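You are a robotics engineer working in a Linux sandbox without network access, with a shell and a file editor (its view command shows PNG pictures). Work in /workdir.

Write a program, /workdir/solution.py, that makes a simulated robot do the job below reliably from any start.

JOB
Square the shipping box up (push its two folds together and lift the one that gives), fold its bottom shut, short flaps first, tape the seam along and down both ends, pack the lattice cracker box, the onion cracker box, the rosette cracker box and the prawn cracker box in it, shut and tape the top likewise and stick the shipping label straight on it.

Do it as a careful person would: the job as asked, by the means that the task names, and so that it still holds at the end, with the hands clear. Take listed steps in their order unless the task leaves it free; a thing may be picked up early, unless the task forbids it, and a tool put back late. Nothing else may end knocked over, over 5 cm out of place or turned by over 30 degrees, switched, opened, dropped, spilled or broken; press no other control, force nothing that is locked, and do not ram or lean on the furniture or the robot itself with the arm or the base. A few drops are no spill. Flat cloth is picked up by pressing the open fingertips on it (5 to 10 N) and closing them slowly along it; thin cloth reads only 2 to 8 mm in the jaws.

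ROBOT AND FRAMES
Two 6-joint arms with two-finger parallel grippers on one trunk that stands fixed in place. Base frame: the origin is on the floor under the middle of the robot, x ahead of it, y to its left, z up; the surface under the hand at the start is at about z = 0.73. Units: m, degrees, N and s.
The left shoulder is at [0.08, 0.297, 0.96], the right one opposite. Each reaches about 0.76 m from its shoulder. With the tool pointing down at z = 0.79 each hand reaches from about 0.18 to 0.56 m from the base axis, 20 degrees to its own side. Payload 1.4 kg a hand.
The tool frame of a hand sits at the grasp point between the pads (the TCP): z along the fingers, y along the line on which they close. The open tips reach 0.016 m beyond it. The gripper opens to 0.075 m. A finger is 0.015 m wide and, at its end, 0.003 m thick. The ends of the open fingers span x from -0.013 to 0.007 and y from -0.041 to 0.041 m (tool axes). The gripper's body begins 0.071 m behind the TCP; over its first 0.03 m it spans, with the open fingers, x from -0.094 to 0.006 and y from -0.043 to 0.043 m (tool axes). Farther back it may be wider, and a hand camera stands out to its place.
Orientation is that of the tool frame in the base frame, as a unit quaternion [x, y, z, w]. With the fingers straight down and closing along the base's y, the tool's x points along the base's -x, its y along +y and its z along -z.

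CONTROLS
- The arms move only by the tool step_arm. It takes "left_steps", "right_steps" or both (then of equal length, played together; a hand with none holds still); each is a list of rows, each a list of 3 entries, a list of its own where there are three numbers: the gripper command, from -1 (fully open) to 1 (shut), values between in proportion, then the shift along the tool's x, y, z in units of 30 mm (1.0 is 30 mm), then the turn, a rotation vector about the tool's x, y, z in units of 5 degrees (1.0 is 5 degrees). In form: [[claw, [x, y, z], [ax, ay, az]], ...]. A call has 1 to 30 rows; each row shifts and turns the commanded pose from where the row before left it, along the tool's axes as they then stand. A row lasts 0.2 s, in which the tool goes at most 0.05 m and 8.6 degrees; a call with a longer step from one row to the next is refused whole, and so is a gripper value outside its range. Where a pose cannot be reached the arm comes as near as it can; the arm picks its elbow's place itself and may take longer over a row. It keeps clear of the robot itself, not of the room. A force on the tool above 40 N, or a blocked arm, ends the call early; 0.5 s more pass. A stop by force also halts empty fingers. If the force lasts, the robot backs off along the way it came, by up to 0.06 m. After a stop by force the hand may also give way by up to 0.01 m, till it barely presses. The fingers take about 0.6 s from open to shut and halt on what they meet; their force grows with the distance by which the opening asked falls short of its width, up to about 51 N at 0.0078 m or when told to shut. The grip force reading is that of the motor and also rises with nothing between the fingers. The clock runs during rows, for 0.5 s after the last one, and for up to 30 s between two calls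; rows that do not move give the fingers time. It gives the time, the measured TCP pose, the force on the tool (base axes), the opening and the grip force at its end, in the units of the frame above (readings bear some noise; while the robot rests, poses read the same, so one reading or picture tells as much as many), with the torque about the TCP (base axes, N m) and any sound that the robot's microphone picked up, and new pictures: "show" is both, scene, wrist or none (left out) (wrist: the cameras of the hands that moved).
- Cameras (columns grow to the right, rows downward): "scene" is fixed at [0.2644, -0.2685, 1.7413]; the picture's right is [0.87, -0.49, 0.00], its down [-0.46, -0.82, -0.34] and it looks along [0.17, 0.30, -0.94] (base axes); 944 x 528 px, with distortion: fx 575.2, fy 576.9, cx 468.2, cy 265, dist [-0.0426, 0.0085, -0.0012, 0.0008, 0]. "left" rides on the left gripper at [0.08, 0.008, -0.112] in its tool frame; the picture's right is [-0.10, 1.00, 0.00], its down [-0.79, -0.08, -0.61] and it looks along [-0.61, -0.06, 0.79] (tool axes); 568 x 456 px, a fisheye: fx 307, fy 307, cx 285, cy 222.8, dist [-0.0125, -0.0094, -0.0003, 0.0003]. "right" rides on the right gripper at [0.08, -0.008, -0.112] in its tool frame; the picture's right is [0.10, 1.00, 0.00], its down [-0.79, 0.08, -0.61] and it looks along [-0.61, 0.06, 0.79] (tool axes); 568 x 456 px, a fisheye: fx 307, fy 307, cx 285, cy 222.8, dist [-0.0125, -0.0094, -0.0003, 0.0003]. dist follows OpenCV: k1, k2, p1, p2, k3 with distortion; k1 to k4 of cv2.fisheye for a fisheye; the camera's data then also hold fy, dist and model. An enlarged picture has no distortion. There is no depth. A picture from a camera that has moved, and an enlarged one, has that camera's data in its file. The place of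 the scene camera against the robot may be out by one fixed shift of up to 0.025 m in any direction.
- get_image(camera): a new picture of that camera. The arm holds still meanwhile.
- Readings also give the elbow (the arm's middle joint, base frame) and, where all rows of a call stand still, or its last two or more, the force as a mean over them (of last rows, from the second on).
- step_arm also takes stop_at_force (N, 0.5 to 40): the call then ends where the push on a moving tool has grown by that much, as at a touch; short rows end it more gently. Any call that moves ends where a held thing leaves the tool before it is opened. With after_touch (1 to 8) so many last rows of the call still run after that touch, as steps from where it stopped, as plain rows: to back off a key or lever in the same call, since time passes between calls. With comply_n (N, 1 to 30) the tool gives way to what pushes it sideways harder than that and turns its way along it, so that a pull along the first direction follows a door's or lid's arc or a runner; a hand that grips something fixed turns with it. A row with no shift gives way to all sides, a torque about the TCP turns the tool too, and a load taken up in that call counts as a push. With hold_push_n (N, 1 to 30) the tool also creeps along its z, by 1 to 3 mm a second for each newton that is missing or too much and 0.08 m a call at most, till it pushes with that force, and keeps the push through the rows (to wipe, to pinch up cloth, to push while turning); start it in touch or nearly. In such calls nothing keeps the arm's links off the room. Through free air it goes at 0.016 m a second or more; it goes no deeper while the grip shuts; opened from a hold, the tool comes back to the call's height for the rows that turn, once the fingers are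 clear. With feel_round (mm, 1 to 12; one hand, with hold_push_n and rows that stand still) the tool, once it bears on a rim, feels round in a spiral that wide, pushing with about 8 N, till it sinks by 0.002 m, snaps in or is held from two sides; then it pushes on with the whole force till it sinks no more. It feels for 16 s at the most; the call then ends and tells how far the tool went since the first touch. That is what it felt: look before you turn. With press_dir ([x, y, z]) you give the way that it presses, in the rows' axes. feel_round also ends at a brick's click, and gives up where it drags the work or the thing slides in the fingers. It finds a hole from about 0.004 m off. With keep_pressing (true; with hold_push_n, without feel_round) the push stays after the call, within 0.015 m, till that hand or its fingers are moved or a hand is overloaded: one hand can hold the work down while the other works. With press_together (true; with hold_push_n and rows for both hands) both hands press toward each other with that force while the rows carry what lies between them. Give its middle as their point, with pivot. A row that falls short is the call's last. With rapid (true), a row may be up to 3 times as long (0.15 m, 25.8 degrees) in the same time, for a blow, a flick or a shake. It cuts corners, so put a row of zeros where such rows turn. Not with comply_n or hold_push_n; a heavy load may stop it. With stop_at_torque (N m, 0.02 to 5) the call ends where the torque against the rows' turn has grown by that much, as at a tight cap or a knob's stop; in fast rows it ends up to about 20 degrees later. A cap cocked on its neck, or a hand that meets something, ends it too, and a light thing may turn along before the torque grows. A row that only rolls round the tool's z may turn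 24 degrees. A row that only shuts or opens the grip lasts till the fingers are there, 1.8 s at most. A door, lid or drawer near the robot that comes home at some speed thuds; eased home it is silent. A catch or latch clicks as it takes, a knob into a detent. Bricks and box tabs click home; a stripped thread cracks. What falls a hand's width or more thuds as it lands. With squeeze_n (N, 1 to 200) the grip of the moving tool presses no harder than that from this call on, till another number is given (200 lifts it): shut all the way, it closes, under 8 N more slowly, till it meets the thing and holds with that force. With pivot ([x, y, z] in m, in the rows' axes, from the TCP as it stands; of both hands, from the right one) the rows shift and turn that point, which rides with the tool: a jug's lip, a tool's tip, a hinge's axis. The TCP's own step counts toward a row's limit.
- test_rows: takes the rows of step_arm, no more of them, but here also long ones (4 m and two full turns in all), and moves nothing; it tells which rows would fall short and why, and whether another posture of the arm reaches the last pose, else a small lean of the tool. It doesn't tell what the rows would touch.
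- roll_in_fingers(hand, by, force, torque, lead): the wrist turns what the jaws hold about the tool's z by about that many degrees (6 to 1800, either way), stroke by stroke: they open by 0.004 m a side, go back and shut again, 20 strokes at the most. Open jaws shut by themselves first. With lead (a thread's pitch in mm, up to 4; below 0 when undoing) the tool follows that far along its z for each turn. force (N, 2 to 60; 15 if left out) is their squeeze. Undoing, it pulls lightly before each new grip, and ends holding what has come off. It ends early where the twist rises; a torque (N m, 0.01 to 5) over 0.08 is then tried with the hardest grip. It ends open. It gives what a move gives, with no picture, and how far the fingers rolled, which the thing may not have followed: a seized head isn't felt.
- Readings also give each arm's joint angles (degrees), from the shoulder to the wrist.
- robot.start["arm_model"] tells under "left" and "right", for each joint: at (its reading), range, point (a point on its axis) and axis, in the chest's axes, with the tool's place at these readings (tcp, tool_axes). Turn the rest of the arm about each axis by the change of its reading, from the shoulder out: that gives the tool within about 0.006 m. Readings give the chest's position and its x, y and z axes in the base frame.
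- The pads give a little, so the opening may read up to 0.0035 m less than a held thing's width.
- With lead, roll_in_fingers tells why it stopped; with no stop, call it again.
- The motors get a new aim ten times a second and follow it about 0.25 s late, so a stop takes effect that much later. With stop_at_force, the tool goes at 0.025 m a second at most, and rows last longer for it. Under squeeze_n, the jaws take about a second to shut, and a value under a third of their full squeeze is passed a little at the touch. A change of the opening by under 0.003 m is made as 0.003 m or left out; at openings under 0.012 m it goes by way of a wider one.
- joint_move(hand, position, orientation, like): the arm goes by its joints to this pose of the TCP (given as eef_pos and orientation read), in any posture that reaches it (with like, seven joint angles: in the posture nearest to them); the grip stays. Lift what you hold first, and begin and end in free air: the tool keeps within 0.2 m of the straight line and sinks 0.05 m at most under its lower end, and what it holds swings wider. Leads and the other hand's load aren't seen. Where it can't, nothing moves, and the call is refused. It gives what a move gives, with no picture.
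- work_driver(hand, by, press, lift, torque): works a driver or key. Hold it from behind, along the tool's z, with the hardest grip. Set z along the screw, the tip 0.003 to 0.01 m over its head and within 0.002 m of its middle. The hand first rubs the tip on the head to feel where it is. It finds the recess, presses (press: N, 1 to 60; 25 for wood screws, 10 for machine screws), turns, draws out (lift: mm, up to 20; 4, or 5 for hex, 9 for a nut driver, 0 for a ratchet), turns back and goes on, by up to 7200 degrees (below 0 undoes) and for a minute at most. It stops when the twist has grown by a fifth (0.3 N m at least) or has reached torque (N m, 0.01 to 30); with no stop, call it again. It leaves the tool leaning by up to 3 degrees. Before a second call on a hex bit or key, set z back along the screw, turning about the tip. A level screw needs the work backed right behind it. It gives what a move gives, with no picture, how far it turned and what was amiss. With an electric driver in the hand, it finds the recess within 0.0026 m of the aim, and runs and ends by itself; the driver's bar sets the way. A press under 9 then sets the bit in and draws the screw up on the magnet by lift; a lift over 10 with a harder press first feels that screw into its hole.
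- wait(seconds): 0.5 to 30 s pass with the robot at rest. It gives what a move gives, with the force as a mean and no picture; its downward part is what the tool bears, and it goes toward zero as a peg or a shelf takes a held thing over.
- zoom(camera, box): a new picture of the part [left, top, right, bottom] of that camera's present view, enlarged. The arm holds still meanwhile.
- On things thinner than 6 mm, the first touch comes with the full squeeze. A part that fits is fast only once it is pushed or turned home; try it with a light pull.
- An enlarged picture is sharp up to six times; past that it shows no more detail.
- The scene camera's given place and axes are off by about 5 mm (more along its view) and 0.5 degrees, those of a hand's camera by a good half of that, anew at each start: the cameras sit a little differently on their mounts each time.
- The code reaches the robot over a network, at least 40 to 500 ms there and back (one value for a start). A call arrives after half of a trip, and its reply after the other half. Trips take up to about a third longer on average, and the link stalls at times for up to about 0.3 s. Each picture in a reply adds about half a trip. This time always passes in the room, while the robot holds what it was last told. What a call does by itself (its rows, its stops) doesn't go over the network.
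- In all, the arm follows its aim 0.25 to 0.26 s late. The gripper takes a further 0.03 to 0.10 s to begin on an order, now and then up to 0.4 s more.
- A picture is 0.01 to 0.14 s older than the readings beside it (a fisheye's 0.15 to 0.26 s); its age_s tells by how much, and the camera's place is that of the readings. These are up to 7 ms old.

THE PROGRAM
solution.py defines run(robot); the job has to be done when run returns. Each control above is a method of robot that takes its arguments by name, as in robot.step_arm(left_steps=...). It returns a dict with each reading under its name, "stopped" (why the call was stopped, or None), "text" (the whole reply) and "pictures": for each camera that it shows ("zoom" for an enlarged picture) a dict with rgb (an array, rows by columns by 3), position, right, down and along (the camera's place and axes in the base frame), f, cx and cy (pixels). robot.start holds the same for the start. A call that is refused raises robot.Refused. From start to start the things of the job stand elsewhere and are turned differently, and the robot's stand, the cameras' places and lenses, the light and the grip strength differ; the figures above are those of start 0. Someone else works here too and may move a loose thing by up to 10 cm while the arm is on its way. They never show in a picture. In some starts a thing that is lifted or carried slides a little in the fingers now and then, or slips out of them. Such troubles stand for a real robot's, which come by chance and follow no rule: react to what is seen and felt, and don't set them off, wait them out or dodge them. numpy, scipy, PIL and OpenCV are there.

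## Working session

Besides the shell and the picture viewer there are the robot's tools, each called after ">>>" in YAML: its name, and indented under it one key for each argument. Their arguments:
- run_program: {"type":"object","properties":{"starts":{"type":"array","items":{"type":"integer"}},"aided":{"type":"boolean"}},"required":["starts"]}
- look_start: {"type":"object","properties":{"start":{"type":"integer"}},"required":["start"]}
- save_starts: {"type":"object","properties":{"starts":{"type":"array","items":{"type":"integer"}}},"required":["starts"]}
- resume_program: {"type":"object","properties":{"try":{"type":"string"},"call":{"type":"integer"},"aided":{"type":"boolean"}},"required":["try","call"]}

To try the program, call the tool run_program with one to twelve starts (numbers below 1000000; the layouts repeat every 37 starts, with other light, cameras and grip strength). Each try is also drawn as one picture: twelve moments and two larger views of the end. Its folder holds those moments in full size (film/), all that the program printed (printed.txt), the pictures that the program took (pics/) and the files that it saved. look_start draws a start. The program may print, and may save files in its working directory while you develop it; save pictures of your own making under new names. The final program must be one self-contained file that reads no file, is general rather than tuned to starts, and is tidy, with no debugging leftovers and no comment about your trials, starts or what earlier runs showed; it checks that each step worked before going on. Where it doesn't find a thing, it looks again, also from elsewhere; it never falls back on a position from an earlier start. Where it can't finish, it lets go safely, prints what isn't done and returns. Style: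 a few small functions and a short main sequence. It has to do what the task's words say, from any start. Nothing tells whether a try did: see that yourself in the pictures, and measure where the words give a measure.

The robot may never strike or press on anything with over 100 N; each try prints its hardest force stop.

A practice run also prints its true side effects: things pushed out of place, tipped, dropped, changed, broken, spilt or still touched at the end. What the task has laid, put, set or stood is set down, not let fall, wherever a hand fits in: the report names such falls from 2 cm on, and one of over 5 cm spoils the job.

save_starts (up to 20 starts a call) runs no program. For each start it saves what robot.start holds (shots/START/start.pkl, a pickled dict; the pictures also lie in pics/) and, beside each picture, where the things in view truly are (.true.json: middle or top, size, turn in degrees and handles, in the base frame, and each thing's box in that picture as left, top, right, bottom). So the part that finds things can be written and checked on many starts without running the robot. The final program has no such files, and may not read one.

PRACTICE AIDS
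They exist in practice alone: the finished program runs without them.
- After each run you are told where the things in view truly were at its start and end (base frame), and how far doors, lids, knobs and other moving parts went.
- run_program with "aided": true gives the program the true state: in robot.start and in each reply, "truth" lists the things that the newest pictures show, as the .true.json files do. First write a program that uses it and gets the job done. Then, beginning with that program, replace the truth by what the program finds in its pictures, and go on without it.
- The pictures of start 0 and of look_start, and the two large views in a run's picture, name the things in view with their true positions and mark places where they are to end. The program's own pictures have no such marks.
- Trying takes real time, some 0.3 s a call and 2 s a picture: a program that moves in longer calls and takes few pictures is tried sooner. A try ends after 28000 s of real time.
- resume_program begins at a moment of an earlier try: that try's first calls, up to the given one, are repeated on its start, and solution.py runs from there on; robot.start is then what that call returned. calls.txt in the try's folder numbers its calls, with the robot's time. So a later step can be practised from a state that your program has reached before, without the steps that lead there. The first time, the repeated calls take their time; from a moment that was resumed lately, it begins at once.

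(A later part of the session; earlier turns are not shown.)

```bash
cd /workdir; cat src/a_geometry.py src/b_arms.py
```

```text
"""Squares up a shipping box, closes and tapes its bottom, packs it, closes and tapes its top and labels it.

Lengths are in metres, angles in degrees, and poses are 4 x 4 matrices in the base frame. In the box's own
frames x runs along the seam, from its left end to its right end, and y points away from the robot.
"""
import copy
import itertools
import re

import cv2
import numpy as np
from scipy.optimize import least_squares
from scipy.spatial.transform import Rotation

X, Y, Z = EYE = np.eye(3)
TABLE = 0.73
OPEN = 0.075
RANDOM = np.random.default_rng(0)


class Trouble(Exception):
    """A step did not have the effect that it should have."""


def check(condition, complaint):
    if not condition:
        raise Trouble(complaint)


def succeeds(action, subject):
    subject.rig.stops = 0
    try:
        action(subject)
    except Exception as trouble:
        print("Trouble in %s: %s" % (action.__name__, trouble))
        return False
    return True


# ---------------------------------------------------------------- geometry

def length(v):
    return np.sqrt(np.einsum("...i,...i", v, v))


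def unit(v):
    return np.asarray(v, float) / length(v)[..., None]


def grid(*axes):
    return np.stack(np.meshgrid(*axes, indexing="ij"), -1).reshape(-1, len(axes)).astype(float)


def spin(axis, angle):
    """Rotation about coordinate axis 0, 1 or 2; angle may be an array."""
    t, i, j = np.radians(angle), (axis + 1) % 3, (axis + 2) % 3
    R = np.zeros(np.shape(t) + (3, 3))
    R[..., axis, axis] = 1
    R[..., i, i] = R[..., j, j] = np.cos(t)
    R[..., j, i], R[..., i, j] = np.sin(t), -np.sin(t)
    return R


def toward(heading):
    return spin(2, heading)[..., 0]


def heading_of(T):
    return np.degrees(np.arctan2(T[..., 1, 0], T[..., 0, 0]))


def wrapped(angle, period=360):
    return (angle + period / 2) % period - period / 2


def pose(p=(0, 0, 0), R=EYE):
    T = np.zeros(np.broadcast_shapes(np.shape(p)[:-1], np.shape(R)[:-2]) + (4, 4))
    T[..., :3, :3], T[..., :3, 3], T[..., 3, 3] = R, p, 1
    return T


def level(spot, z):
    """The level frame at height z over a spot (x, y, heading)."""
    spot = np.asarray(spot, float)
    return pose(spot * [1, 1, 0] + z * Z, spin(2, spot[..., 2]))


def spot_of(T):
    return np.array([T[0, 3], T[1, 3], heading_of(T)])


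def shifted(T, d):
    return pose(T[..., :3, 3] + d, T[..., :3, :3])


def raised(T, dz):
    return shifted(T, dz * Z)


def backed(T, distance):
    return shifted(T, -distance * T[..., :3, 2])


def nudged(T, change):
    return pose(T[..., :3, 3] + change[..., 3:], Rotation.from_rotvec(change[..., :3], degrees=True).as_matrix() @ T[..., :3, :3])


def difference(A, B):
    """The change that nudges B into A."""
    turn = Rotation.from_matrix((A @ inverse(B))[..., :3, :3]).as_rotvec(degrees=True)
    return np.concatenate([turn, (A - B)[..., :3, 3]], -1)


def apart(A, B):
    """The distance between two poses, with six degrees counting as a centimetre."""
    change = difference(A, B)
    return length(change[3:]) + length(change[:3]) / 600


def blend(A, B, share):
    return nudged(A, share * difference(B, A))


def inverse(T):
    return np.linalg.inv(T)


def place(T, P):
    """A point, or rows of points, of the frame or frames T in the base frame."""
    if np.ndim(P) == 1:
        return T[..., :3, :3] @ P + T[..., :3, 3]
    return P @ np.swapaxes(T[..., :3, :3], -1, -2) + T[..., None, :3, 3]


def frame(z, x):
    y = unit(np.cross(z, x))
    return np.array([np.cross(y, unit(z)), y, unit(z)]).T


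def down(heading=0, pitch=0):
    """Fingers down, then swung by pitch toward the heading."""
    return spin(2, heading) @ spin(1, -np.asarray(pitch)) @ np.diag([-1., 1, -1])


def tip_at(p, R, x=-0.003):
    """The tool pose that has the end of the fingers, at x across their width, at p."""
    return pose(np.asarray(p) - R @ [x, 0, 0.016], R)


def goal_in(frames, goal):
    """A goal is a pose, or a pose and the force with which to push there; returns both in the base frame."""
    T, force = goal if isinstance(goal, tuple) else (goal, 0 * Z)
    return frames @ T, frames[..., :3, :3] @ force


def block_gap(centres, radii, block):
    """Distances of spheres from a block, which is a frame and three half sizes."""
    T, half = block
    d = np.abs(T[:3, :3].T @ centres.reshape(-1, 3).T - (T[:3, 3] @ T[:3, :3])[:, None]) - half[:, None]
    return (np.sqrt((np.maximum(d, 0) ** 2).sum(0)) + np.minimum(d.max(0), 0)).reshape(centres.shape[:-1]) - radii


# ---------------------------------------------------------------- the arms

LIMITS = np.array([[-148, -88, 28.8, -88, 2, -118], [148, 118, 175, 88, 178, 118]])
STIFFNESS = np.array([80, 80, 80, 10, 10, 10])
WRIST = np.array([0.044, 0, 0.1665])
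FINGER = [(0.003, 0.012, 0.004), (-0.009, 0.012, 0.004), (0.002, -0.025, 0.005), (-0.045, -0.025, 0.005),
          (0, -0.055, 0.007), (-0.07, -0.052, 0.006)]
PALM = [(x, y, -0.086, 0.016) for y in (-0.028, 0.028) for x in (-0.079, -0.044, -0.009)] + [
    (-0.044, 0, -0.122, 0.036), (-0.044, 0, -0.1665, 0.04), (0.03, 0, -0.122, 0.012), (0.085, 0, -0.118, 0.022)]
GUARD = np.array([(-0.04, 0, -0.069, 0.086), (0, -0.036, 0, 0.033), (0, 0.036, 0, 0.033), (0.085, 0, -0.127, 0.035), (-0.044, 0, -0.1665, 0.052)])
TRUNK = (pose((0, 0, 0.827)), np.array([0.144, 0.43, 0.025]))
STRAIGHT_EDGE, SLANTED_EDGE = 0.007, -0.013


class Arm:
    """One arm. Angles and poses are the true ones: what the motors read plus the offsets found by the camera."""

    def __init__(self, name, side):
        self.name, self.side = name, side
        self.axis = np.array([0.06, 0.3 * side, 0.96])
        self.offset, self.seat, self.lag, self.miss = np.zeros((4, 6))
        self.jaws = self.width = OPEN
        self.q = self.reading = self.aim = self.sent = self.camera = self.grip = None
        self.folded = np.array([5 if side > 0 else -65, -35, 110, 65, 90, 0.])
        self.carry(None)

    def carry(self, spheres, weight=0., centre=(0, 0, 0), tip=(0, 0, 0.016), name=None):
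        """Notes what the hand holds, and the point at which it pushes on things."""
        self.holds = name
        self.held = np.zeros((0, 4)) if spheres is None else np.array(spheres)
        self.weight, self.centre, self.tip = weight, np.array(centre), np.array(tip)

    @property
    def pose(self):
        return self.fk(self.q)

    @property
    def mount(self):
        return self.camera @ nudged(pose(), self.seat)

    def links(self, q):
        """The joints' places, their axes and the tool pose."""
        s, R, p, places, axes = self.side, EYE, self.axis, [], []
        chain = ((2, -s, (0.02, 0, 0)), (1, 1, (0, 0, 0.264)), (1, 1, (-0.06, 0, 0.245)),
                 (1, 1, (0, 0, 0.074)), (0, -s, (0, 0, 0)), (2, -s, WRIST))
        for i, (axis, sign, step) in enumerate(chain):
            R = R @ spin(axis, sign * (q[..., i] - 90 * (i == 4)))
            places.append(p + 0 * R[..., 0])
            axes.append(sign * R[..., axis])
            p = p + R @ step
        return np.stack(places, -2), np.stack(axes, -2), pose(p, R)

    def fk(self, q):
        return self.links(q)[2]

    def ik(self, T, least=0.):
        """Joint angles for a pose. Out of reach, the elbow keeps its least bend or, with none, runs on below its limit."""
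        R, angle = T[..., :3, :3], lambda y, x: np.degrees(np.arctan2(y, x))
        wrist = T[..., :3, 3] - R @ WRIST - self.axis
        swing = angle(wrist[..., 1], wrist[..., 0])
        M = spin(2, -swing) @ R
        pitch = (angle(M[..., 0, 2], M[..., 2, 2]) + 45) % 360 - 45
        yaw = np.degrees(np.arcsin(np.clip(-M[..., 1, 2], -1, 1)))
        M = spin(0, -yaw) @ spin(1, -pitch) @ M
        r = length(wrist[..., :2]) - 0.02 - 0.074 * np.sin(np.radians(pitch))
        z = wrist[..., 2] - 0.074 * np.cos(np.radians(pitch))
        a, b = 0.264, np.hypot(0.06, 0.245)
        cosine = (r * r + z * z - a * a - b * b) / (2 * a * b)
        cosine = np.minimum(cosine, np.cos(np.radians(least))) if least else cosine
        bend = np.arccos(np.clip(cosine, -1, 1))
        shoulder = angle(r, z) - angle(b * np.sin(bend), a + b * np.cos(bend))
        elbow = np.degrees(bend) + angle(0.06, 0.245)
        return np.stack([-self.side * swing, shoulder, elbow - 100 * np.maximum(cosine - 1, 0), pitch - shoulder - elbow,
                         90 - self.side * yaw, -self.side * angle(M[..., 1, 0], M[..., 0, 0])], -1)

    def margin(self, T, force=None):
        """Degrees that are left to the nearest joint limit; those of a nearly straight elbow count for less."""
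        q = (self.ik(T) if force is None else self.pushing(T, force)) - self.offset
        return np.minimum((q - LIMITS[0]) * [1, 1, 0.6, 1, 1, 1], LIMITS[1] - q).min(-1)

    def pushing(self, T, force):
        """The aim at which the soft joints bear the load and push with this force at pose T."""
        q = self.ik(T)
        places, axes, _ = self.links(q)
        moment = sum(np.cross(place(T, point)[..., None, :] - places, np.asarray(push)[..., None, :])
                     for push, point in ((force, self.tip), (self.weight * Z, self.centre)))
        return q + np.degrees((axes * moment).sum(-1) / STIFFNESS)

    def aim_for(self, T, force):
        """The pose to ask for; one much farther from the hand would count as a blocked arm."""
        q = self.ik(T)
        give = self.pushing(T, force) + self.lag - q
        return self.fk(q + give * 0.095 / max(length(self.fk(q + give)[:3, 3] - T[:3, 3]), 0.095))

    def nearest(self, T):
        """The nearest pose within the arm's length."""
        check(self.margin(T).min() > -35, "the %s hand cannot reach far enough" % self.name)
        return self.fk(self.ik(T, 10 + self.offset[2]))

    def as_read(self, T):
        """The nearest pose within the joints' limits, as the motors count it."""
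        return self.fk(np.clip(self.ik(self.nearest(T)) - self.offset, LIMITS[0] - [-1, -1, 5, -1, -1, -1], LIMITS[1] - 1))

    def leeway(self, T, places):
        """How far the hand is from where the controller stops it, near the trunk and the upper arm."""
        centres, shoulder = place(T, GUARD[:, :3]), places[..., 1:2, :]
        upper = places[..., 2:3, :] - shoulder
        along = np.clip(((centres - shoulder) * upper).sum(-1, keepdims=True) / 0.264 ** 2, 0, 1)
        return (np.minimum(block_gap(centres, 0, TRUNK), length(centres - shoulder - along * upper) - 0.027) - GUARD[:, 3]).min(-1)

    def spheres(self, T=None, width=None, links=None):
        """Centres and radii of spheres that cover the hand, the arm and what it holds."""
        T, y = self.pose if T is None else T, (self.width if width is None else width) / 2 + 0.002
        hand = np.vstack([[(x, s * y, z, r) for s in (-1, 1) for x, z, r in FINGER], PALM])
        places, axes, _ = links or self.links(self.ik(T))
        shoulder, elbow, knuckle, wrist = (places[..., i, :] for i in (1, 2, 3, 4))
        arm = [wrist + 0.07 * self.side * axes[..., 4, :], knuckle + 0.04 * self.side * axes[..., 4, :]]
        arm += [shoulder + k * (elbow - shoulder) for k in (0.3, 0.65, 1)]
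        arm += [elbow + k * (knuckle - elbow) for k in (0.25, 0.5, 0.75, 1)]
        centres = np.concatenate([place(T, hand[:, :3]), np.stack(arm, -2), place(T, self.held[:, :3])], -2)
        return centres, np.r_[hand[:, 3], [0.034] * 2, [0.045] * 3, [0.04] * 4, self.held[:, 3]]

    def clearance(self, T, blocks, width=None, other=None, floor=TABLE):
        """The least gap between the arm and the floor, the blocks, the trunk and the other arm's spheres."""
        links = self.links(self.ik(T))
        centres, radii = self.spheres(T, width, links)
        gap = np.minimum(centres[..., 2] - radii - floor, np.where(np.arange(len(radii)) > 30, block_gap(centres, radii, TRUNK), 1))
        for block in blocks:
            gap = np.minimum(gap, block_gap(centres, radii, block))
        for centre, radius in zip(*other or ((), ())):
            gap = np.minimum(gap, length(centres - centre) - radius - radii - 0.02)
        return np.minimum(gap.min(-1), self.leeway(T, links[0]) + 0.003)

    def ease(self, frames, goal, blocks, width=0.06, floor=TABLE - 0.04, least=-10):
        """For a goal in each of the frames, the joints' margin or, if that is less, the clearance in steps of 2 mm."""
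        T, force = goal_in(frames, goal)
        shape, score = T.shape[:-2], []
        T, force = T.reshape(-1, 4, 4), np.broadcast_to(force, shape + (3,)).reshape(-1, 3)
        for i in range(0, len(T), 1000):
            part = T[i:i + 1000]
            margin = self.margin(part, force[i:i + 1000] if self.weight or force.any() else None)
            near = margin > least
            margin[near] = np.minimum(margin[near], 500 * self.clearance(part[near], blocks, width, floor=floor))
            score += list(margin)
        return np.reshape(score, shape)

    def easiest(self, within, poses, blocks, width=0.06, floor=TABLE - 0.04, cost=0.):
        """The easiest of several poses in a frame, or the first that is easy enough, and its score."""
        score = self.ease(within, poses, blocks, width, floor)
        best = (np.minimum(score, 10) - cost).argmax()
        return poses[best], score[best]

    def route(self, goal, blocks, other):
        """Poses that lead to the goal by two via points of the joints, clear of the blocks and the other arm."""
        ends = self.nearest(np.array([self.aim, goal]))
        first, last = self.ik(ends)
        width, share = max(self.width, self.jaws), np.linspace(0, 1, 13)[1:, None]
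        room = self.clearance(ends, blocks, width, other) - 0.003

        def cost(vias):
            knots = np.concatenate([np.tile(first, (len(vias), 1, 1)), vias, np.tile(last, (len(vias), 1, 1))], 1)
            T = self.fk((knots[:, :-1, None] * (1 - share) + knots[:, 1:, None] * share).reshape(len(vias), -1, 6))
            P = T[..., :3, 3]
            need = np.minimum(0.035, (room + 0.3 * length(P[:, :, None] - ends[:, :3, 3])).min(-1))
            lack = np.maximum(need - self.clearance(T, blocks, width, other), 0).max(1)
            way = length(np.diff(P, axis=1)).sum(1) + np.abs(np.diff(knots, axis=1)).max(-1).sum(1) / 400
            return 100 * lack + way, lack

        vias, spare = np.array([[first + (last - first) * k / 3 for k in (1, 2)]]), np.array([6, 6, 6, 6, 22, 6])
        costs, lack = cost(vias)
        for count, spread in enumerate((30, 30, 15, 15, 8, 40, 20, 10)):
            if lack[costs.argmin()] < (0.004 if count > 4 else 1e-6 if count == 0 else -1):
                break
            noise = RANDOM.normal(size=(60, 2, 6)) * spread * [0.6, 0.7, 0.7, 1, 1, 1] * (np.arange(60) > 0)[:, None, None]
            vias = np.clip(vias[[costs.argmin()]] + noise, LIMITS[0] + self.offset + spare, LIMITS[1] + self.offset - spare)
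            costs, lack = cost(vias)
        knots = [first, *vias[costs.argmin()], last]
        return [self.fk(q) for a, b in zip(knots, knots[1:]) for q in np.linspace(a, b, max(5, int(np.abs(b - a).max() / 8)))[1:]]


def stepped(ways, speed, turn):
    """Cuts the arms' ways into equal numbers of steps; the first pose of a way is where it begins."""
    steps = {arm: [] for arm in ways}
    for i in range(max(map(len, ways.values())) - 1):
        legs = {arm: (way + way[-1:] * (i + 1))[i:i + 2] for arm, way in ways.items()}
        changes = [difference(*leg) for leg in legs.values()]
        count = int(np.ceil(max(max(length(d[:3]) / turn, length(d[3:]) / speed, 1e-3) for d in changes)))
        for arm, leg in legs.items():
            steps[arm] += [blend(*leg, (k + 1) / count) for k in range(count)]
    return steps


class Rig:
    """Moves the two arms."""

    def __init__(self, robot):
        self.robot, self.heard, self.stops = robot, "", 0
        self.left, self.right = self.arms = Arm("left", 1), Arm("right", -1)
        self.read(robot.start)
        for arm in self.arms:
            arm.aim = arm.sent = arm.pose
            arm.camera = inverse(arm.pose) @ camera_pose(robot.start["pictures"][arm.name])

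    def other(self, arm):
        return self.left if arm is self.right else self.right

    def read(self, reply):
        self.heard += " " + str(reply.get("heard") or "")
        for arm in self.arms:
            arm.reading = pose(reply[arm.name + "_eef_pos"], Rotation.from_quat(reply[arm.name + "_orientation"]).as_matrix())
            arm.q, arm.width = arm.ik(arm.reading) + arm.offset, reply[arm.name + "_grip_width"]

    def play(self, ways, speed=0.03, turn=6, hold=0, **options):
        """Takes the arms' aims through the poses of their ways, together; a stop by force ends that."""
        ways = stepped({arm: [arm.aim] + way for arm, way in ways.items()}, speed, turn)
        for arm, way in ways.items():
            arm.aim, ways[arm] = way[-1], list(arm.as_read(np.array(way + way[-1:] * hold)))
        while any(ways.values()):
            ways = stepped({arm: [arm.sent] + way for arm, way in ways.items()}, 0.049, 8.5)
            stopped, done = self.send({arm: way[:30] for arm, way in ways.items()}, options), 30
            if stopped and "left the tool" not in stopped:
                self.stops += 1
                return check(self.stops < 12, "the arms keep running into things")
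            if stopped:
                done = 1 + np.argmin(sum(length(np.array(way[:30])[:, :3, 3] - arm.sent[:3, 3]) for arm, way in ways.items()))
            ways = {arm: way[done:] for arm, way in ways.items()}

    def send(self, ways, options):
        """One call of step_arm; returns why it was stopped, if it was."""
        steps = {}
        for arm, way in ways.items():
            D = inverse(np.array([arm.sent] + way[:-1])) @ way
            turns = Rotation.from_matrix(D[:, :3, :3]).as_rotvec(degrees=True)
            steps[arm.name + "_steps"] = [[1 - 2 * arm.jaws / OPEN, list(d / 0.03), list(w / 5)] for d, w in zip(D[:, :3, 3], turns)]
        try:
            reply = self.robot.step_arm(**steps, **options)
        except self.robot.Refused as refusal:
            raise Trouble("a move was refused: %s" % refusal)
        self.read(reply)
        for arm, way in ways.items():
            arm.sent = way[-1]
            if reply["stopped"] or arm.name + " hand out of reach" in reply["text"]:
                arm.sent, arm.aim = arm.reading, arm.pose
        return reply["stopped"]

    def go(self, goals, within=pose(), learn=0., slack=0.04, touching=(), **options):
        """Moves through one goal or a list of goals for each arm, and returns the larger miss.

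        With learn, that share of the last miss is added to the aim, up to slack, to make up for the joints'
        friction. For an arm that is touching a surface, the miss along its push is left out of that.
        """
        ways, last = {}, {}
        for arm, way in goals.items():
            way = [goal_in(within, goal) for goal in (way if isinstance(way, list) else [way])]
            way = [(arm.nearest(T), force) for T, force in way]
            arm.lag = arm.lag + learn * arm.miss if learn else np.zeros(6)
            T, force = way[-1]
            aim = arm.fk(arm.ik(T) + arm.lag)
            if arm in touching:
                aim = shifted(aim, (place(T, arm.tip) - place(aim, arm.tip)) @ unit(force) * unit(force))
            share = slack / max(length(aim[:3, 3] - T[:3, 3]), slack)
            arm.lag = np.clip(share * (arm.ik(aim) - arm.ik(T)), -15, 15)
            ways[arm], last[arm] = [arm.aim_for(*goal) for goal in way], way[-1]
        self.play(ways, **options)
        errors = []
        for arm, (T, force) in last.items():
            error = place(T, arm.tip) - place(arm.pose, arm.tip)
            if arm in touching:
                depth = error @ unit(force) * unit(force)
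                T, error = shifted(T, -depth), error - depth
            arm.miss = arm.ik(T) - arm.q
            errors.append(length(error))
        return max(errors)

    def settle(self, goals, within=pose(), tries=2, tolerance=0.005, learn=1., speed=0.012, **options):
        """Goes to the goals and corrects the aim until the hands are there."""
        for _ in range(tries):
            error = self.go(goals, within, learn, speed=speed, **options)
            if error < tolerance:
                break
        return error

    def grip(self, arm, width, rows=3, **options):
        arm.jaws = width
        self.play({arm: [arm.aim]}, hold=rows, **options)

    def transit(self, arm, goal, blocks, width=None, speed=0.04):
        """Goes to a pose in free air by a way that keeps clear of things."""
        arm.jaws = arm.jaws if width is None else width
        for attempt in range(3):
            self.go({arm: arm.route(goal, blocks, self.other(arm).spheres())}, speed=speed, turn=speed * 180)
            if apart(arm.reading, arm.as_read(goal)) < 0.06:
                return
            if attempt == 1 and not arm.holds:
                self.unwind(arm)
        raise Trouble("the %s hand did not get to where it was sent" % arm.name)

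    def unwind(self, arm):
        """Folds an arm up by its joints, out of a posture in which it is stuck."""
        T = arm.fk(arm.folded)
        try:
            self.read(self.robot.joint_move(hand=arm.name, position=list(T[:3, 3]), like=list(np.insert(arm.folded, 2, 0)),
                                            orientation=list(Rotation.from_matrix(T[:3, :3]).as_quat())))
        except self.robot.Refused as refusal:
            raise Trouble("a move was refused: %s" % refusal)
        arm.sent, arm.aim = arm.reading, arm.pose
```

```bash
cd /workdir; cat src/f_box.py
```

```text
# ---------------------------------------------------------------- the shipping box

FOOTPRINT = grid((-0.11, -0.04, 0.04, 0.11), (-0.08, 0, 0.08), [0])
LEFT, RIGHT, NEAR, FAR = range(4)
BOTTOM_UP, TOP_UP = (dict(upper=np.full(4, angle), lower=np.full(4, 90 - angle)) for angle in (90., 0.))
RESTS = (pose(UPRIGHT * Z), pose(0.844 * Z, spin(1, -90)), pose(0.814 * Z, spin(0, 90)))
FOLDS = ((0, 0, 0, 0), (90, 0, 0, 0), (0, 90, 0, 0), (90, 90, 0, 50), (90, 45, 0, 15), (90, 90, 0, 0), (90, 90, 53, 53),
         (90, 90, 0, 30), (90, 90, 45, 30), (90, 90, 90, 90))


def skew(shear, wall):
    """From the middle of a sheared box to the frame that fits its near (-1) or far (1) wall."""
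    return pose(0.081 * wall * (toward(shear) - Y))


def prised(shear):
    """From the frame of the flat box to that of the box that lies there opened a little."""
    return pose((-0.02, 0, 0)) @ LYING @ skew(2, -1) @ skew(shear, 1)


class Station:
    """Some work at the box: the height of its frame, the spot liked for it, the turns allowed and the hands' goals."""

    def __init__(self, scene, z, liked, turns, goals, outline=FOOTPRINT):
        self.scene, self.z, self.liked, self.turns, self.goals, self.outline = scene, z, liked, np.array(turns), goals, outline

    def rate(self, frames, but=(), least=-10):
        """Scores frames by their room and by how easy the goals are.

        A goal may hold several poses, of which the easiest counts, or several stages of those.
        """
        blocks, score = self.scene.blocks("box", *but), self.scene.room(frames, self.outline, ("box",) + but)
        for arm, goal in self.goals:
            good = score > least
            score[good] = np.minimum(score[good], arm.ease(frames[good, None, None], goal, blocks, 0.04, least=least).min(1).max(1))
        return score

    def best(self, but=(), enough=14):
        """A frame at which the goals are easy, as near to the liked spot as may be, and its score."""
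        spots = grid(np.arange(0.26, 0.6, 0.012), np.arange(-0.34, 0.12, 0.012), self.liked[2] + self.turns)
        costs, best = length((spots - self.liked) * [25, 25, 0.12]), (-np.inf, None, None)
        for part in np.array_split(costs.argsort(), 12):
            if enough - costs[part[0]] > best[0]:
                frames = level(spots[part], self.z)
                score = self.rate(frames, but, max(-15, best[0] + costs[part[0]]))
                best = max(best, *zip(np.minimum(score, enough) - costs[part], frames, score), key=lambda choice: choice[0])
        return best[1:]


class Box:
    """The opened box: the frame of its middle, its shear, and the angles of its upper and lower flaps."""

    def __init__(self, scene, T, shear):
        self.scene, self.rig, self.T, self.shear = scene, scene.rig, T, shear
        self.upper, self.lower = np.zeros((2, 4))
        self.grip, self.taped, self.packed = None, False, []
        scene.box = self

    @property
    def empty(self):
        return self.lower.max() < 45

    @property
    def lying(self):
        return self.T[2, 2] < 0.7

    def wall(self, wall):
        return self.T @ skew(self.shear, wall)

    def faces(self):
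        return carton(self.shear, self.upper, self.lower)

    def blocks(self):
        return [(pose(middle, frame(np.cross(a, b), a)), np.array([length(a), length(b), 0.002]))
                for middle, a, b in moved(self.T, self.faces())]

    def fit(self, views, lost, reach, shear, bend):
        """Fits the frame, the shear and the upper flaps to views; returns the share of the outline that shows.

        If the box is lost, it is sought first, turned by up to that angle.
        """
        if lost:
            spots = grid(*[np.arange(-0.14, 0.14, 0.013) * (1 + lost / 200)] * 2, range(-lost, lost + 1, 8)) + self.T[:3, 3] * [1, 1, 0]
            spot = next(search(views, model((moved(pose(R=self.T[:3, :3]), self.faces()), "card")), self.T[2, 3], spots, 1))
            self.T, reach = level(spot, self.T[2, 3]) @ pose(R=self.T[:3, :3]), 0.02
        near = self.wall(-1)
        fit = Fit(lambda x: moved(nudged(near, x[:6]) @ skew(x[6], 1), carton(x[6], x[7:], self.lower)), ["card"] * 12,
                  np.r_[np.zeros(6), self.shear, self.upper],
                  np.r_[[5 if lost else 1] * 2, 400 * reach, reach, reach, 0.011 if lost else 0.003, shear, np.broadcast_to(bend, 4)], views, reach)
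        self.shear, self.upper = fit.x[6], fit.x[7:]
        self.T = nudged(near, fit.x[:6] * [0, 0, 1, 1, 1, 0]) @ skew(self.shear, 1)
        return fit.share

    def look(self, reach=0.015, shear=2, bend=5, or_else=(), unlikely=(), searches=(0, 40)):
        """Corrects what is known of the box from pictures, and returns how far it is from where it was.

        or_else and unlikely list other states that it may be in.
        """
        views, before, tried = self.scene.views(self.T[:3, 3]), self.T, []
        for lost in searches:
            for doubt, state in [(0, {})] + [(0.03, state) for state in or_else] + [(0.12, state) for state in unlikely]:
                box = copy.copy(self)
                vars(box).update(state)
                share = box.fit(views, lost, reach, shear, bend)
                area = sum(view.covered(box.blocks(), "card", before[:3, 3]) for view in views)
                tried.append((share + 40 * area - doubt - 0.04 * bool(lost), share, box))
            _, share, box = max(tried, key=lambda trial: trial[0])
            if share > (0.45 if lost else 0.58):
                vars(self).update(vars(box))
                return length(self.T[:3, 3] - before[:3, 3])
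        raise Trouble("the box is not where it should be")

    def locate(self):
        """Finds the box anew, however it has come to lie, and how far its flaps are folded."""
        spots, states = [spot_of(self.T) + (0, 0, turn) for turn in (0, 180)], []
        if self.empty and not self.taped:
            plain = dict(upper=np.zeros(4))
            states += [dict(plain, T=level(spots[0], STANDING), shear=shear) for shear in (15, 42, 70, 90)]
            states += [dict(plain, T=level(spot, FLAT) @ prised(shear), shear=shear) for spot in spots for shear in (2, 25, 50, 80)]
        elif self.taped and not self.packed:
            states += [dict(BOTTOM_UP, T=level(spots[0], STANDING))]
            states += [dict(TOP_UP, T=level(spot, 0) @ rest) for spot in spots for rest in RESTS]
        if not self.lying and self.shear > 52:
            states += [dict(upper=np.array(angles, float)) for angles in FOLDS[::3]]
        self.look(0.02, 8, 8, states, searches=[88])
        if not self.lying and self.shear > 52:
            self.look(0.015, 4, 12, [dict(upper=np.array(angles, float)) for angles in FOLDS])
        if self.lying and self.shear < 12:
            self.T, self.shear = lengthwise(self.scene.views(self.T[:3, 3]), level(spot_of(self.T), FLAT)) @ LYING, 2

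    def take(self, arm, wall, grip):
        """Grips the near or far upper flap; grip gives the hand's pose for its side and the flap's angle."""
        def goal():
            return self.wall(wall) @ grip(arm.side, self.upper[FAR if wall > 0 else NEAR])

        for _ in range(4):
            away = self.way_off(arm, goal())
            self.scene.transit(arm, shifted(goal(), away), 0.06 if self.shear > 55 else 0.04)
            if self.look() > 0.02:
                continue
            self.rig.settle({arm: shifted(goal(), 0.6 * away)}, tries=1)
            self.rig.settle({arm: goal()})
            self.rig.grip(arm, 0, 4, squeeze_n=200)
            if arm.width > 0.001:
                return self.hold(arm, wall)
            self.leave(arm)
        raise Trouble("the %s hand got no grip on the flap" % arm.name)

    def hold(self, arm, wall):
        self.grip = arm, wall, inverse(self.wall(wall)) @ arm.pose

    def bend(self, grip, angle):
        """Turns the flap that is held to this angle."""
        arm, wall, _ = self.grip
        flap = FAR if wall > 0 else NEAR
        held = arm.pose @ inverse(grip(arm.side, self.upper[flap]))
        for stage in np.linspace(self.upper[flap], angle, int(abs(angle - self.upper[flap]) / 20 + 1.6))[1:]:
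            self.rig.settle({arm: grip(arm.side, stage)}, held)
            self.upper[flap] = stage
        self.hold(arm, wall)

    def leave(self, arm):
        self.grip = None if self.grip and self.grip[0] is arm else self.grip
        self.rig.grip(arm, 0.052, 2)
        self.rig.go({arm: shifted(arm.pose, self.way_off(arm, arm.pose))}, speed=0.02)

    def way_off(self, arm, T):
        """The shift that takes open fingers off a flap: back along them as far as the arm can, else out past its edge."""
        ways = np.array([(0.07, 0.035), (0.04, 0.05), (0.015, 0.06), (-0.005, 0.07)]) @ [-T[:3, 2], self.T[:3, 2]]
        return arm.easiest(pose(), shifted(T, ways), self.scene.blocks("box"))[0][:3, 3] - T[:3, 3]

    def carry(self, goal, lift):
        """Takes the box by the flap that is held to a new frame, with its lowest edge lift above the table."""
        arm, wall, grip = self.grip
        grip, faces = skew(self.shear, wall) @ grip, self.faces()
        corners = (grid([1], (-1, 1), (-1, 1)) @ faces).reshape(-1, 3)
        way = [blend(self.T, goal, share) for share in np.linspace(0, 1, 7)]
        way = [raised(B, TABLE + lift - place(B, corners)[:, 2].min()) for B in way]
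        arm.carry(None, 1.2, inverse(grip)[:3, 3])
        for stage in (way[:3], way[3:5], way[5:]):
            self.rig.go({arm: [B @ grip for B in stage]}, learn=0.6, speed=0.015, turn=5)
        arm.carry(None)
        self.rig.settle({arm: goal @ grip}, learn=0.6)
        check(arm.width > 0.001, "the box slipped out of the %s hand" % arm.name)
        self.T = goal


def next_slide(scene, F, goal, outline, points):
    """The best stage on the way from frame F to the goal, and the points at which the hands press for that."""
    rig, blocks = scene.rig, scene.blocks("box")
    way = spot_of(goal) - spot_of(F)
    way[2] = wrapped(way[2])
    steps = np.vstack([way, grid(*[np.arange(-0.12, 0.13, 0.02)] * 2, range(-36, 37, 9))])
    frames = level(spot_of(F) + steps * np.linspace(0, 1, 4)[:, None, None], F[2, 3])
    room = scene.room(frames, outline, ("box",))
    fine = (room.min(0) > min(2, room[0, 0] - 3)) & (np.abs(steps) < (0.15, 0.15, 46)).all(1)
    for i in np.argsort(length((steps - way) * [1, 1, 0.003]) + ~fine)[:200]:
        P = place(frames[:, i], points)
        easy = [np.minimum(arm.ease(pose(), pressing(arm, P), blocks, 0.02).min(0), 10) for arm in rig.arms]
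        score = np.minimum(easy[0][:, None], easy[1]) * ((P[:, :, None, 1] - P[:, None, :, 1]).min(0) > 0.115)
        if score.max() > 4:
            pair = np.unravel_index((score + 15 * length(points[:, None] - points) * (score > 4)).argmax(), score.shape)
            return frames[1:, i], dict(zip(rig.arms, points[list(pair)]))
    raise Trouble("the box cannot be slid to where it is needed")


def slide(box, station, points, lying=pose()):
    """Slides the flat or the closed box, under two pressing hands, to where the work at it is easy."""
    scene, rig = box.scene, box.rig
    goal, best = station.best(enough=12)

    def hands(F, z=0., force=0.):
        return {arm: (raised(pressing(arm, place(F, point)), z), -force * Z) for arm, point in chosen.items()}

    for _ in range(7):
        F = box.T @ inverse(lying)
        if station.rate(F[None])[0] > min(7, best - 3) or apart(F, goal) < 0.018:
            return
        frames, chosen = next_slide(scene, F, goal, station.outline, points)
        for arm, (T, _) in hands(F, 0.015).items():
            scene.transit(arm, backed(T, 0.03), 0.02)
        if box.look(0.015, 0.1, 0.1) > 0.02:
            continue
        rig.go(hands(box.T @ inverse(lying), 0.015), speed=0.015)
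        rig.go(hands(box.T @ inverse(lying), 0, 5), learn=0.6, touching=rig.arms, speed=0.007)
        for F in frames:
            rig.go(hands(F, 0, 5), learn=0.6, touching=rig.arms, speed=0.01)
        box.T = F @ lying
        for _ in range(4):
            box.look(0.025, 0.1, 0.1)
            lack = difference(frames[-1] @ lying, box.T)
            if apart(frames[-1] @ lying, box.T) < 0.01 or length(lack[3:]) > 0.05:
                break
            F = nudged(F, lack)
            rig.go(hands(F, 0, 5), learn=0.3, touching=rig.arms, speed=0.007)
            box.T = nudged(box.T, lack / 2)
        rig.go({arm: [arm.pose, backed(arm.pose, 0.06)] for arm in rig.arms}, speed=0.015)
        box.look(0.02, 0.1, 0.1)


# ---------------------------------------------------------------- squaring up

FLAT_OUTLINE = grid(np.linspace(-0.19, 0.19, 7), np.linspace(-0.13, 0.13, 5), [0])


def opening_station(box):
    (left, right), (x, y, heading) = box.rig.arms, spot_of(box.T)
    goals = [(left, (at_fold(1, 0.214), 20 * X - 6 * Z)), (right, at_fold(-1, 0.22)), (right, shifted(at_fold(-1, 0.06), 0.16 * Z))]
    goals += [(left, prised(25) @ skew(25, 1) @ T) for T in SCOOP]
    return Station(box.scene, FLAT, (x, y, np.clip(wrapped(heading + 90), -20, 15) - 90), range(-42, 43, 6), goals, FLAT_OUTLINE)


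def prise(box, first):
    """Pushes the flat box's two folds together and lifts the right one, so that the box stays a little open.

    The right fingertips try heights about the first: too low, the fold does not give; too high, they ride over it.
    """
    scene, rig, (left, right) = box.scene, box.rig, box.rig.arms
    F = box.T @ inverse(LYING)
    pin, pusher = (arm.easiest(F, at_fold(arm.side, 0.217), scene.blocks("box"), 0)[0] for arm in rig.arms)
    scene.transit(left, F @ raised(pin, 0.05), 0)
    scene.transit(right, F @ raised(pusher, 0.05), 0)
    if box.look(0.015, 0.1, 0.1) > 0.02:
        return
    F = box.T @ inverse(LYING)
    rig.settle({left: raised(pin, 0.02), right: raised(pusher, 0.02)}, F)
    rig.go({left: raised(pin, -0.014), right: raised(pusher, -0.014)}, F, speed=0.005)
    pin, pusher = (pose((inverse(F) @ arm.pose)[:3, 3], T[:3, :3]) for arm, T in ((left, pin), (right, pusher)))

    def push(stages):
        """Stages are the force and the height of the right hand; returns how far that is from where it landed."""
        rig.go({left: [(pin, 0.9 * max(force, 3) * X - 6 * Z) for force, _ in stages],
                right: [(shifted(pusher, (x + 0.016 * (force == 0), 0, z)), -force * X) for force, z in stages]}, F, speed=0.01)
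        return (inverse(F) @ right.pose - pusher)[[0, 2], 3]

    rig.go({left: [(pin, -6 * Z), (pin, 3 * X - 6 * Z)], right: [raised(pusher, 0.008), shifted(pusher, (-0.075, 0, 0.006))]}, F, speed=0.012)
    x, bias = (inverse(F) @ right.pose - pusher)[[0, 2], 3] - [0, 0.006]
    for height in np.maximum(first + np.array([0, -0.002, 0.002, -0.004, 0.001]), 0.001):
        for _ in range(4):
            reached, z = push([(0, height - bias), (4, height - bias)])
            bias += z - height
            if abs(z - height) < 0.001:
                break
        x = reached
        if x - push([(10, height), (12, height + 0.025), (26, height + 0.03), (24, height + 0.07)])[0] > 0.025:
            arc = [shifted(pusher, (x - 0.162, 0, 0) + 0.162 * toward(angle)[[0, 2, 1]]) for angle in (55, 80, 60, 45, 28)]
            rig.go({left: (pin, 4 * X - 6 * Z), right: [(T, -4 * X) for T in arc[:2]] + arc[2:]}, F, speed=0.015)
            break
        push([(12, height), (0, height)])
    rig.go({left: [pin, shifted(pin, (-0.02, 0, 0.1))], right: shifted(inverse(F) @ right.pose, (0.03, 0, 0.05))}, F, speed=0.015)
    box.look(0.02, 6, 2, [dict(T=F @ prised(25), shear=25)])


def unfold(box):
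    for height in (0.0065, 0.004, 0.002, 0.0055, 0.003):
        slide(box, opening_station(box), grid((-0.15, -0.08, 0.08, 0.15), (-0.08, 0, 0.08), [0.004]), LYING)
        prise(box, height)
        if box.shear > 12:
            return
        box.shear, box.upper, box.T = 2, np.zeros(4), level(spot_of(box.T), FLAT) @ LYING
    raise Trouble("the flat box would not open")


def standing_station(box):
    left = box.rig.left
    goals = [(left, raised(skew(42, 1) @ LIFTING_GRIP, z)) for z in (0, 0.05)] + [(left, skew(42, -1) @ near_grip(42)(1))]
    return Station(box.scene, STANDING, (0.44, -0.08, -70), range(-30, 61, 10), goals, FOOTPRINT @ [X, toward(42), Z])


def stand_up(box):
    """Takes the lying box by the flap on top and stands it on its top flaps."""
    scene, rig, left = box.scene, box.rig, box.rig.left
    grip = LIFTING_GRIP
    goal = standing_station(box).best()[0]
    scene.watch(rig.right, min(goal, box.T, key=lambda T: T[1, 3]))
    for _ in range(3):
        scene.transit(left, raised(box.wall(1) @ SCOOP[0], 0.05), 0.064)
        if box.look(0.015, 4, 2) < 0.02:
            break
    for T in SCOOP[:2]:
        rig.settle({left: T}, box.wall(1))
    left.jaws = 0
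    rig.go({left: SCOOP[2]}, box.wall(1), hold=5, squeeze_n=6)
    rig.go({left: SCOOP[3]}, box.wall(1), speed=0.012)
    rig.grip(left, 0, squeeze_n=200)
    check(left.width > 0.001, "the left hand got no grip on the flap")
    box.shear, box.grip = 42, (left, 1, grip)
    box.T = left.pose @ inverse(skew(42, 1) @ grip)
    box.carry(goal, 0.03)
    box.leave(left)
    box.look(0.02, 10)


def square(box):
    """Bends the walls' creases past square, so that they spring back by little."""
    rig, (left, right), B = box.rig, box.rig.arms, box.wall(-1)
    held, start = inverse(B) @ left.pose, shifted(on_right_wall(box.shear), 0.05 * X)
    lifted = [raised(on_right_wall(shear), 0.025) for shear in (60, 85, 100, 114, 95, 75, 60)]
    box.scene.transit(right, B @ raised(start, 0.025), 0)
    rig.settle({left: raised(held, 0.025)}, B)
    rig.go({right: lifted[:3]}, B, speed=0.015)
    rig.settle({left: raised(held, 0.025), right: lifted[3]}, B)
    rig.go({left: raised(held, 0.025), right: lifted[4:]}, B, speed=0.015)
    rig.settle({left: raised(held, -0.003), right: shifted(lifted[-1], 0.03 * X)}, B)
    box.shear, box.T = 68, B @ skew(68, 1)
    box.look(0.015, 8)
    check(box.shear > 52, "the box did not stay square")
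```

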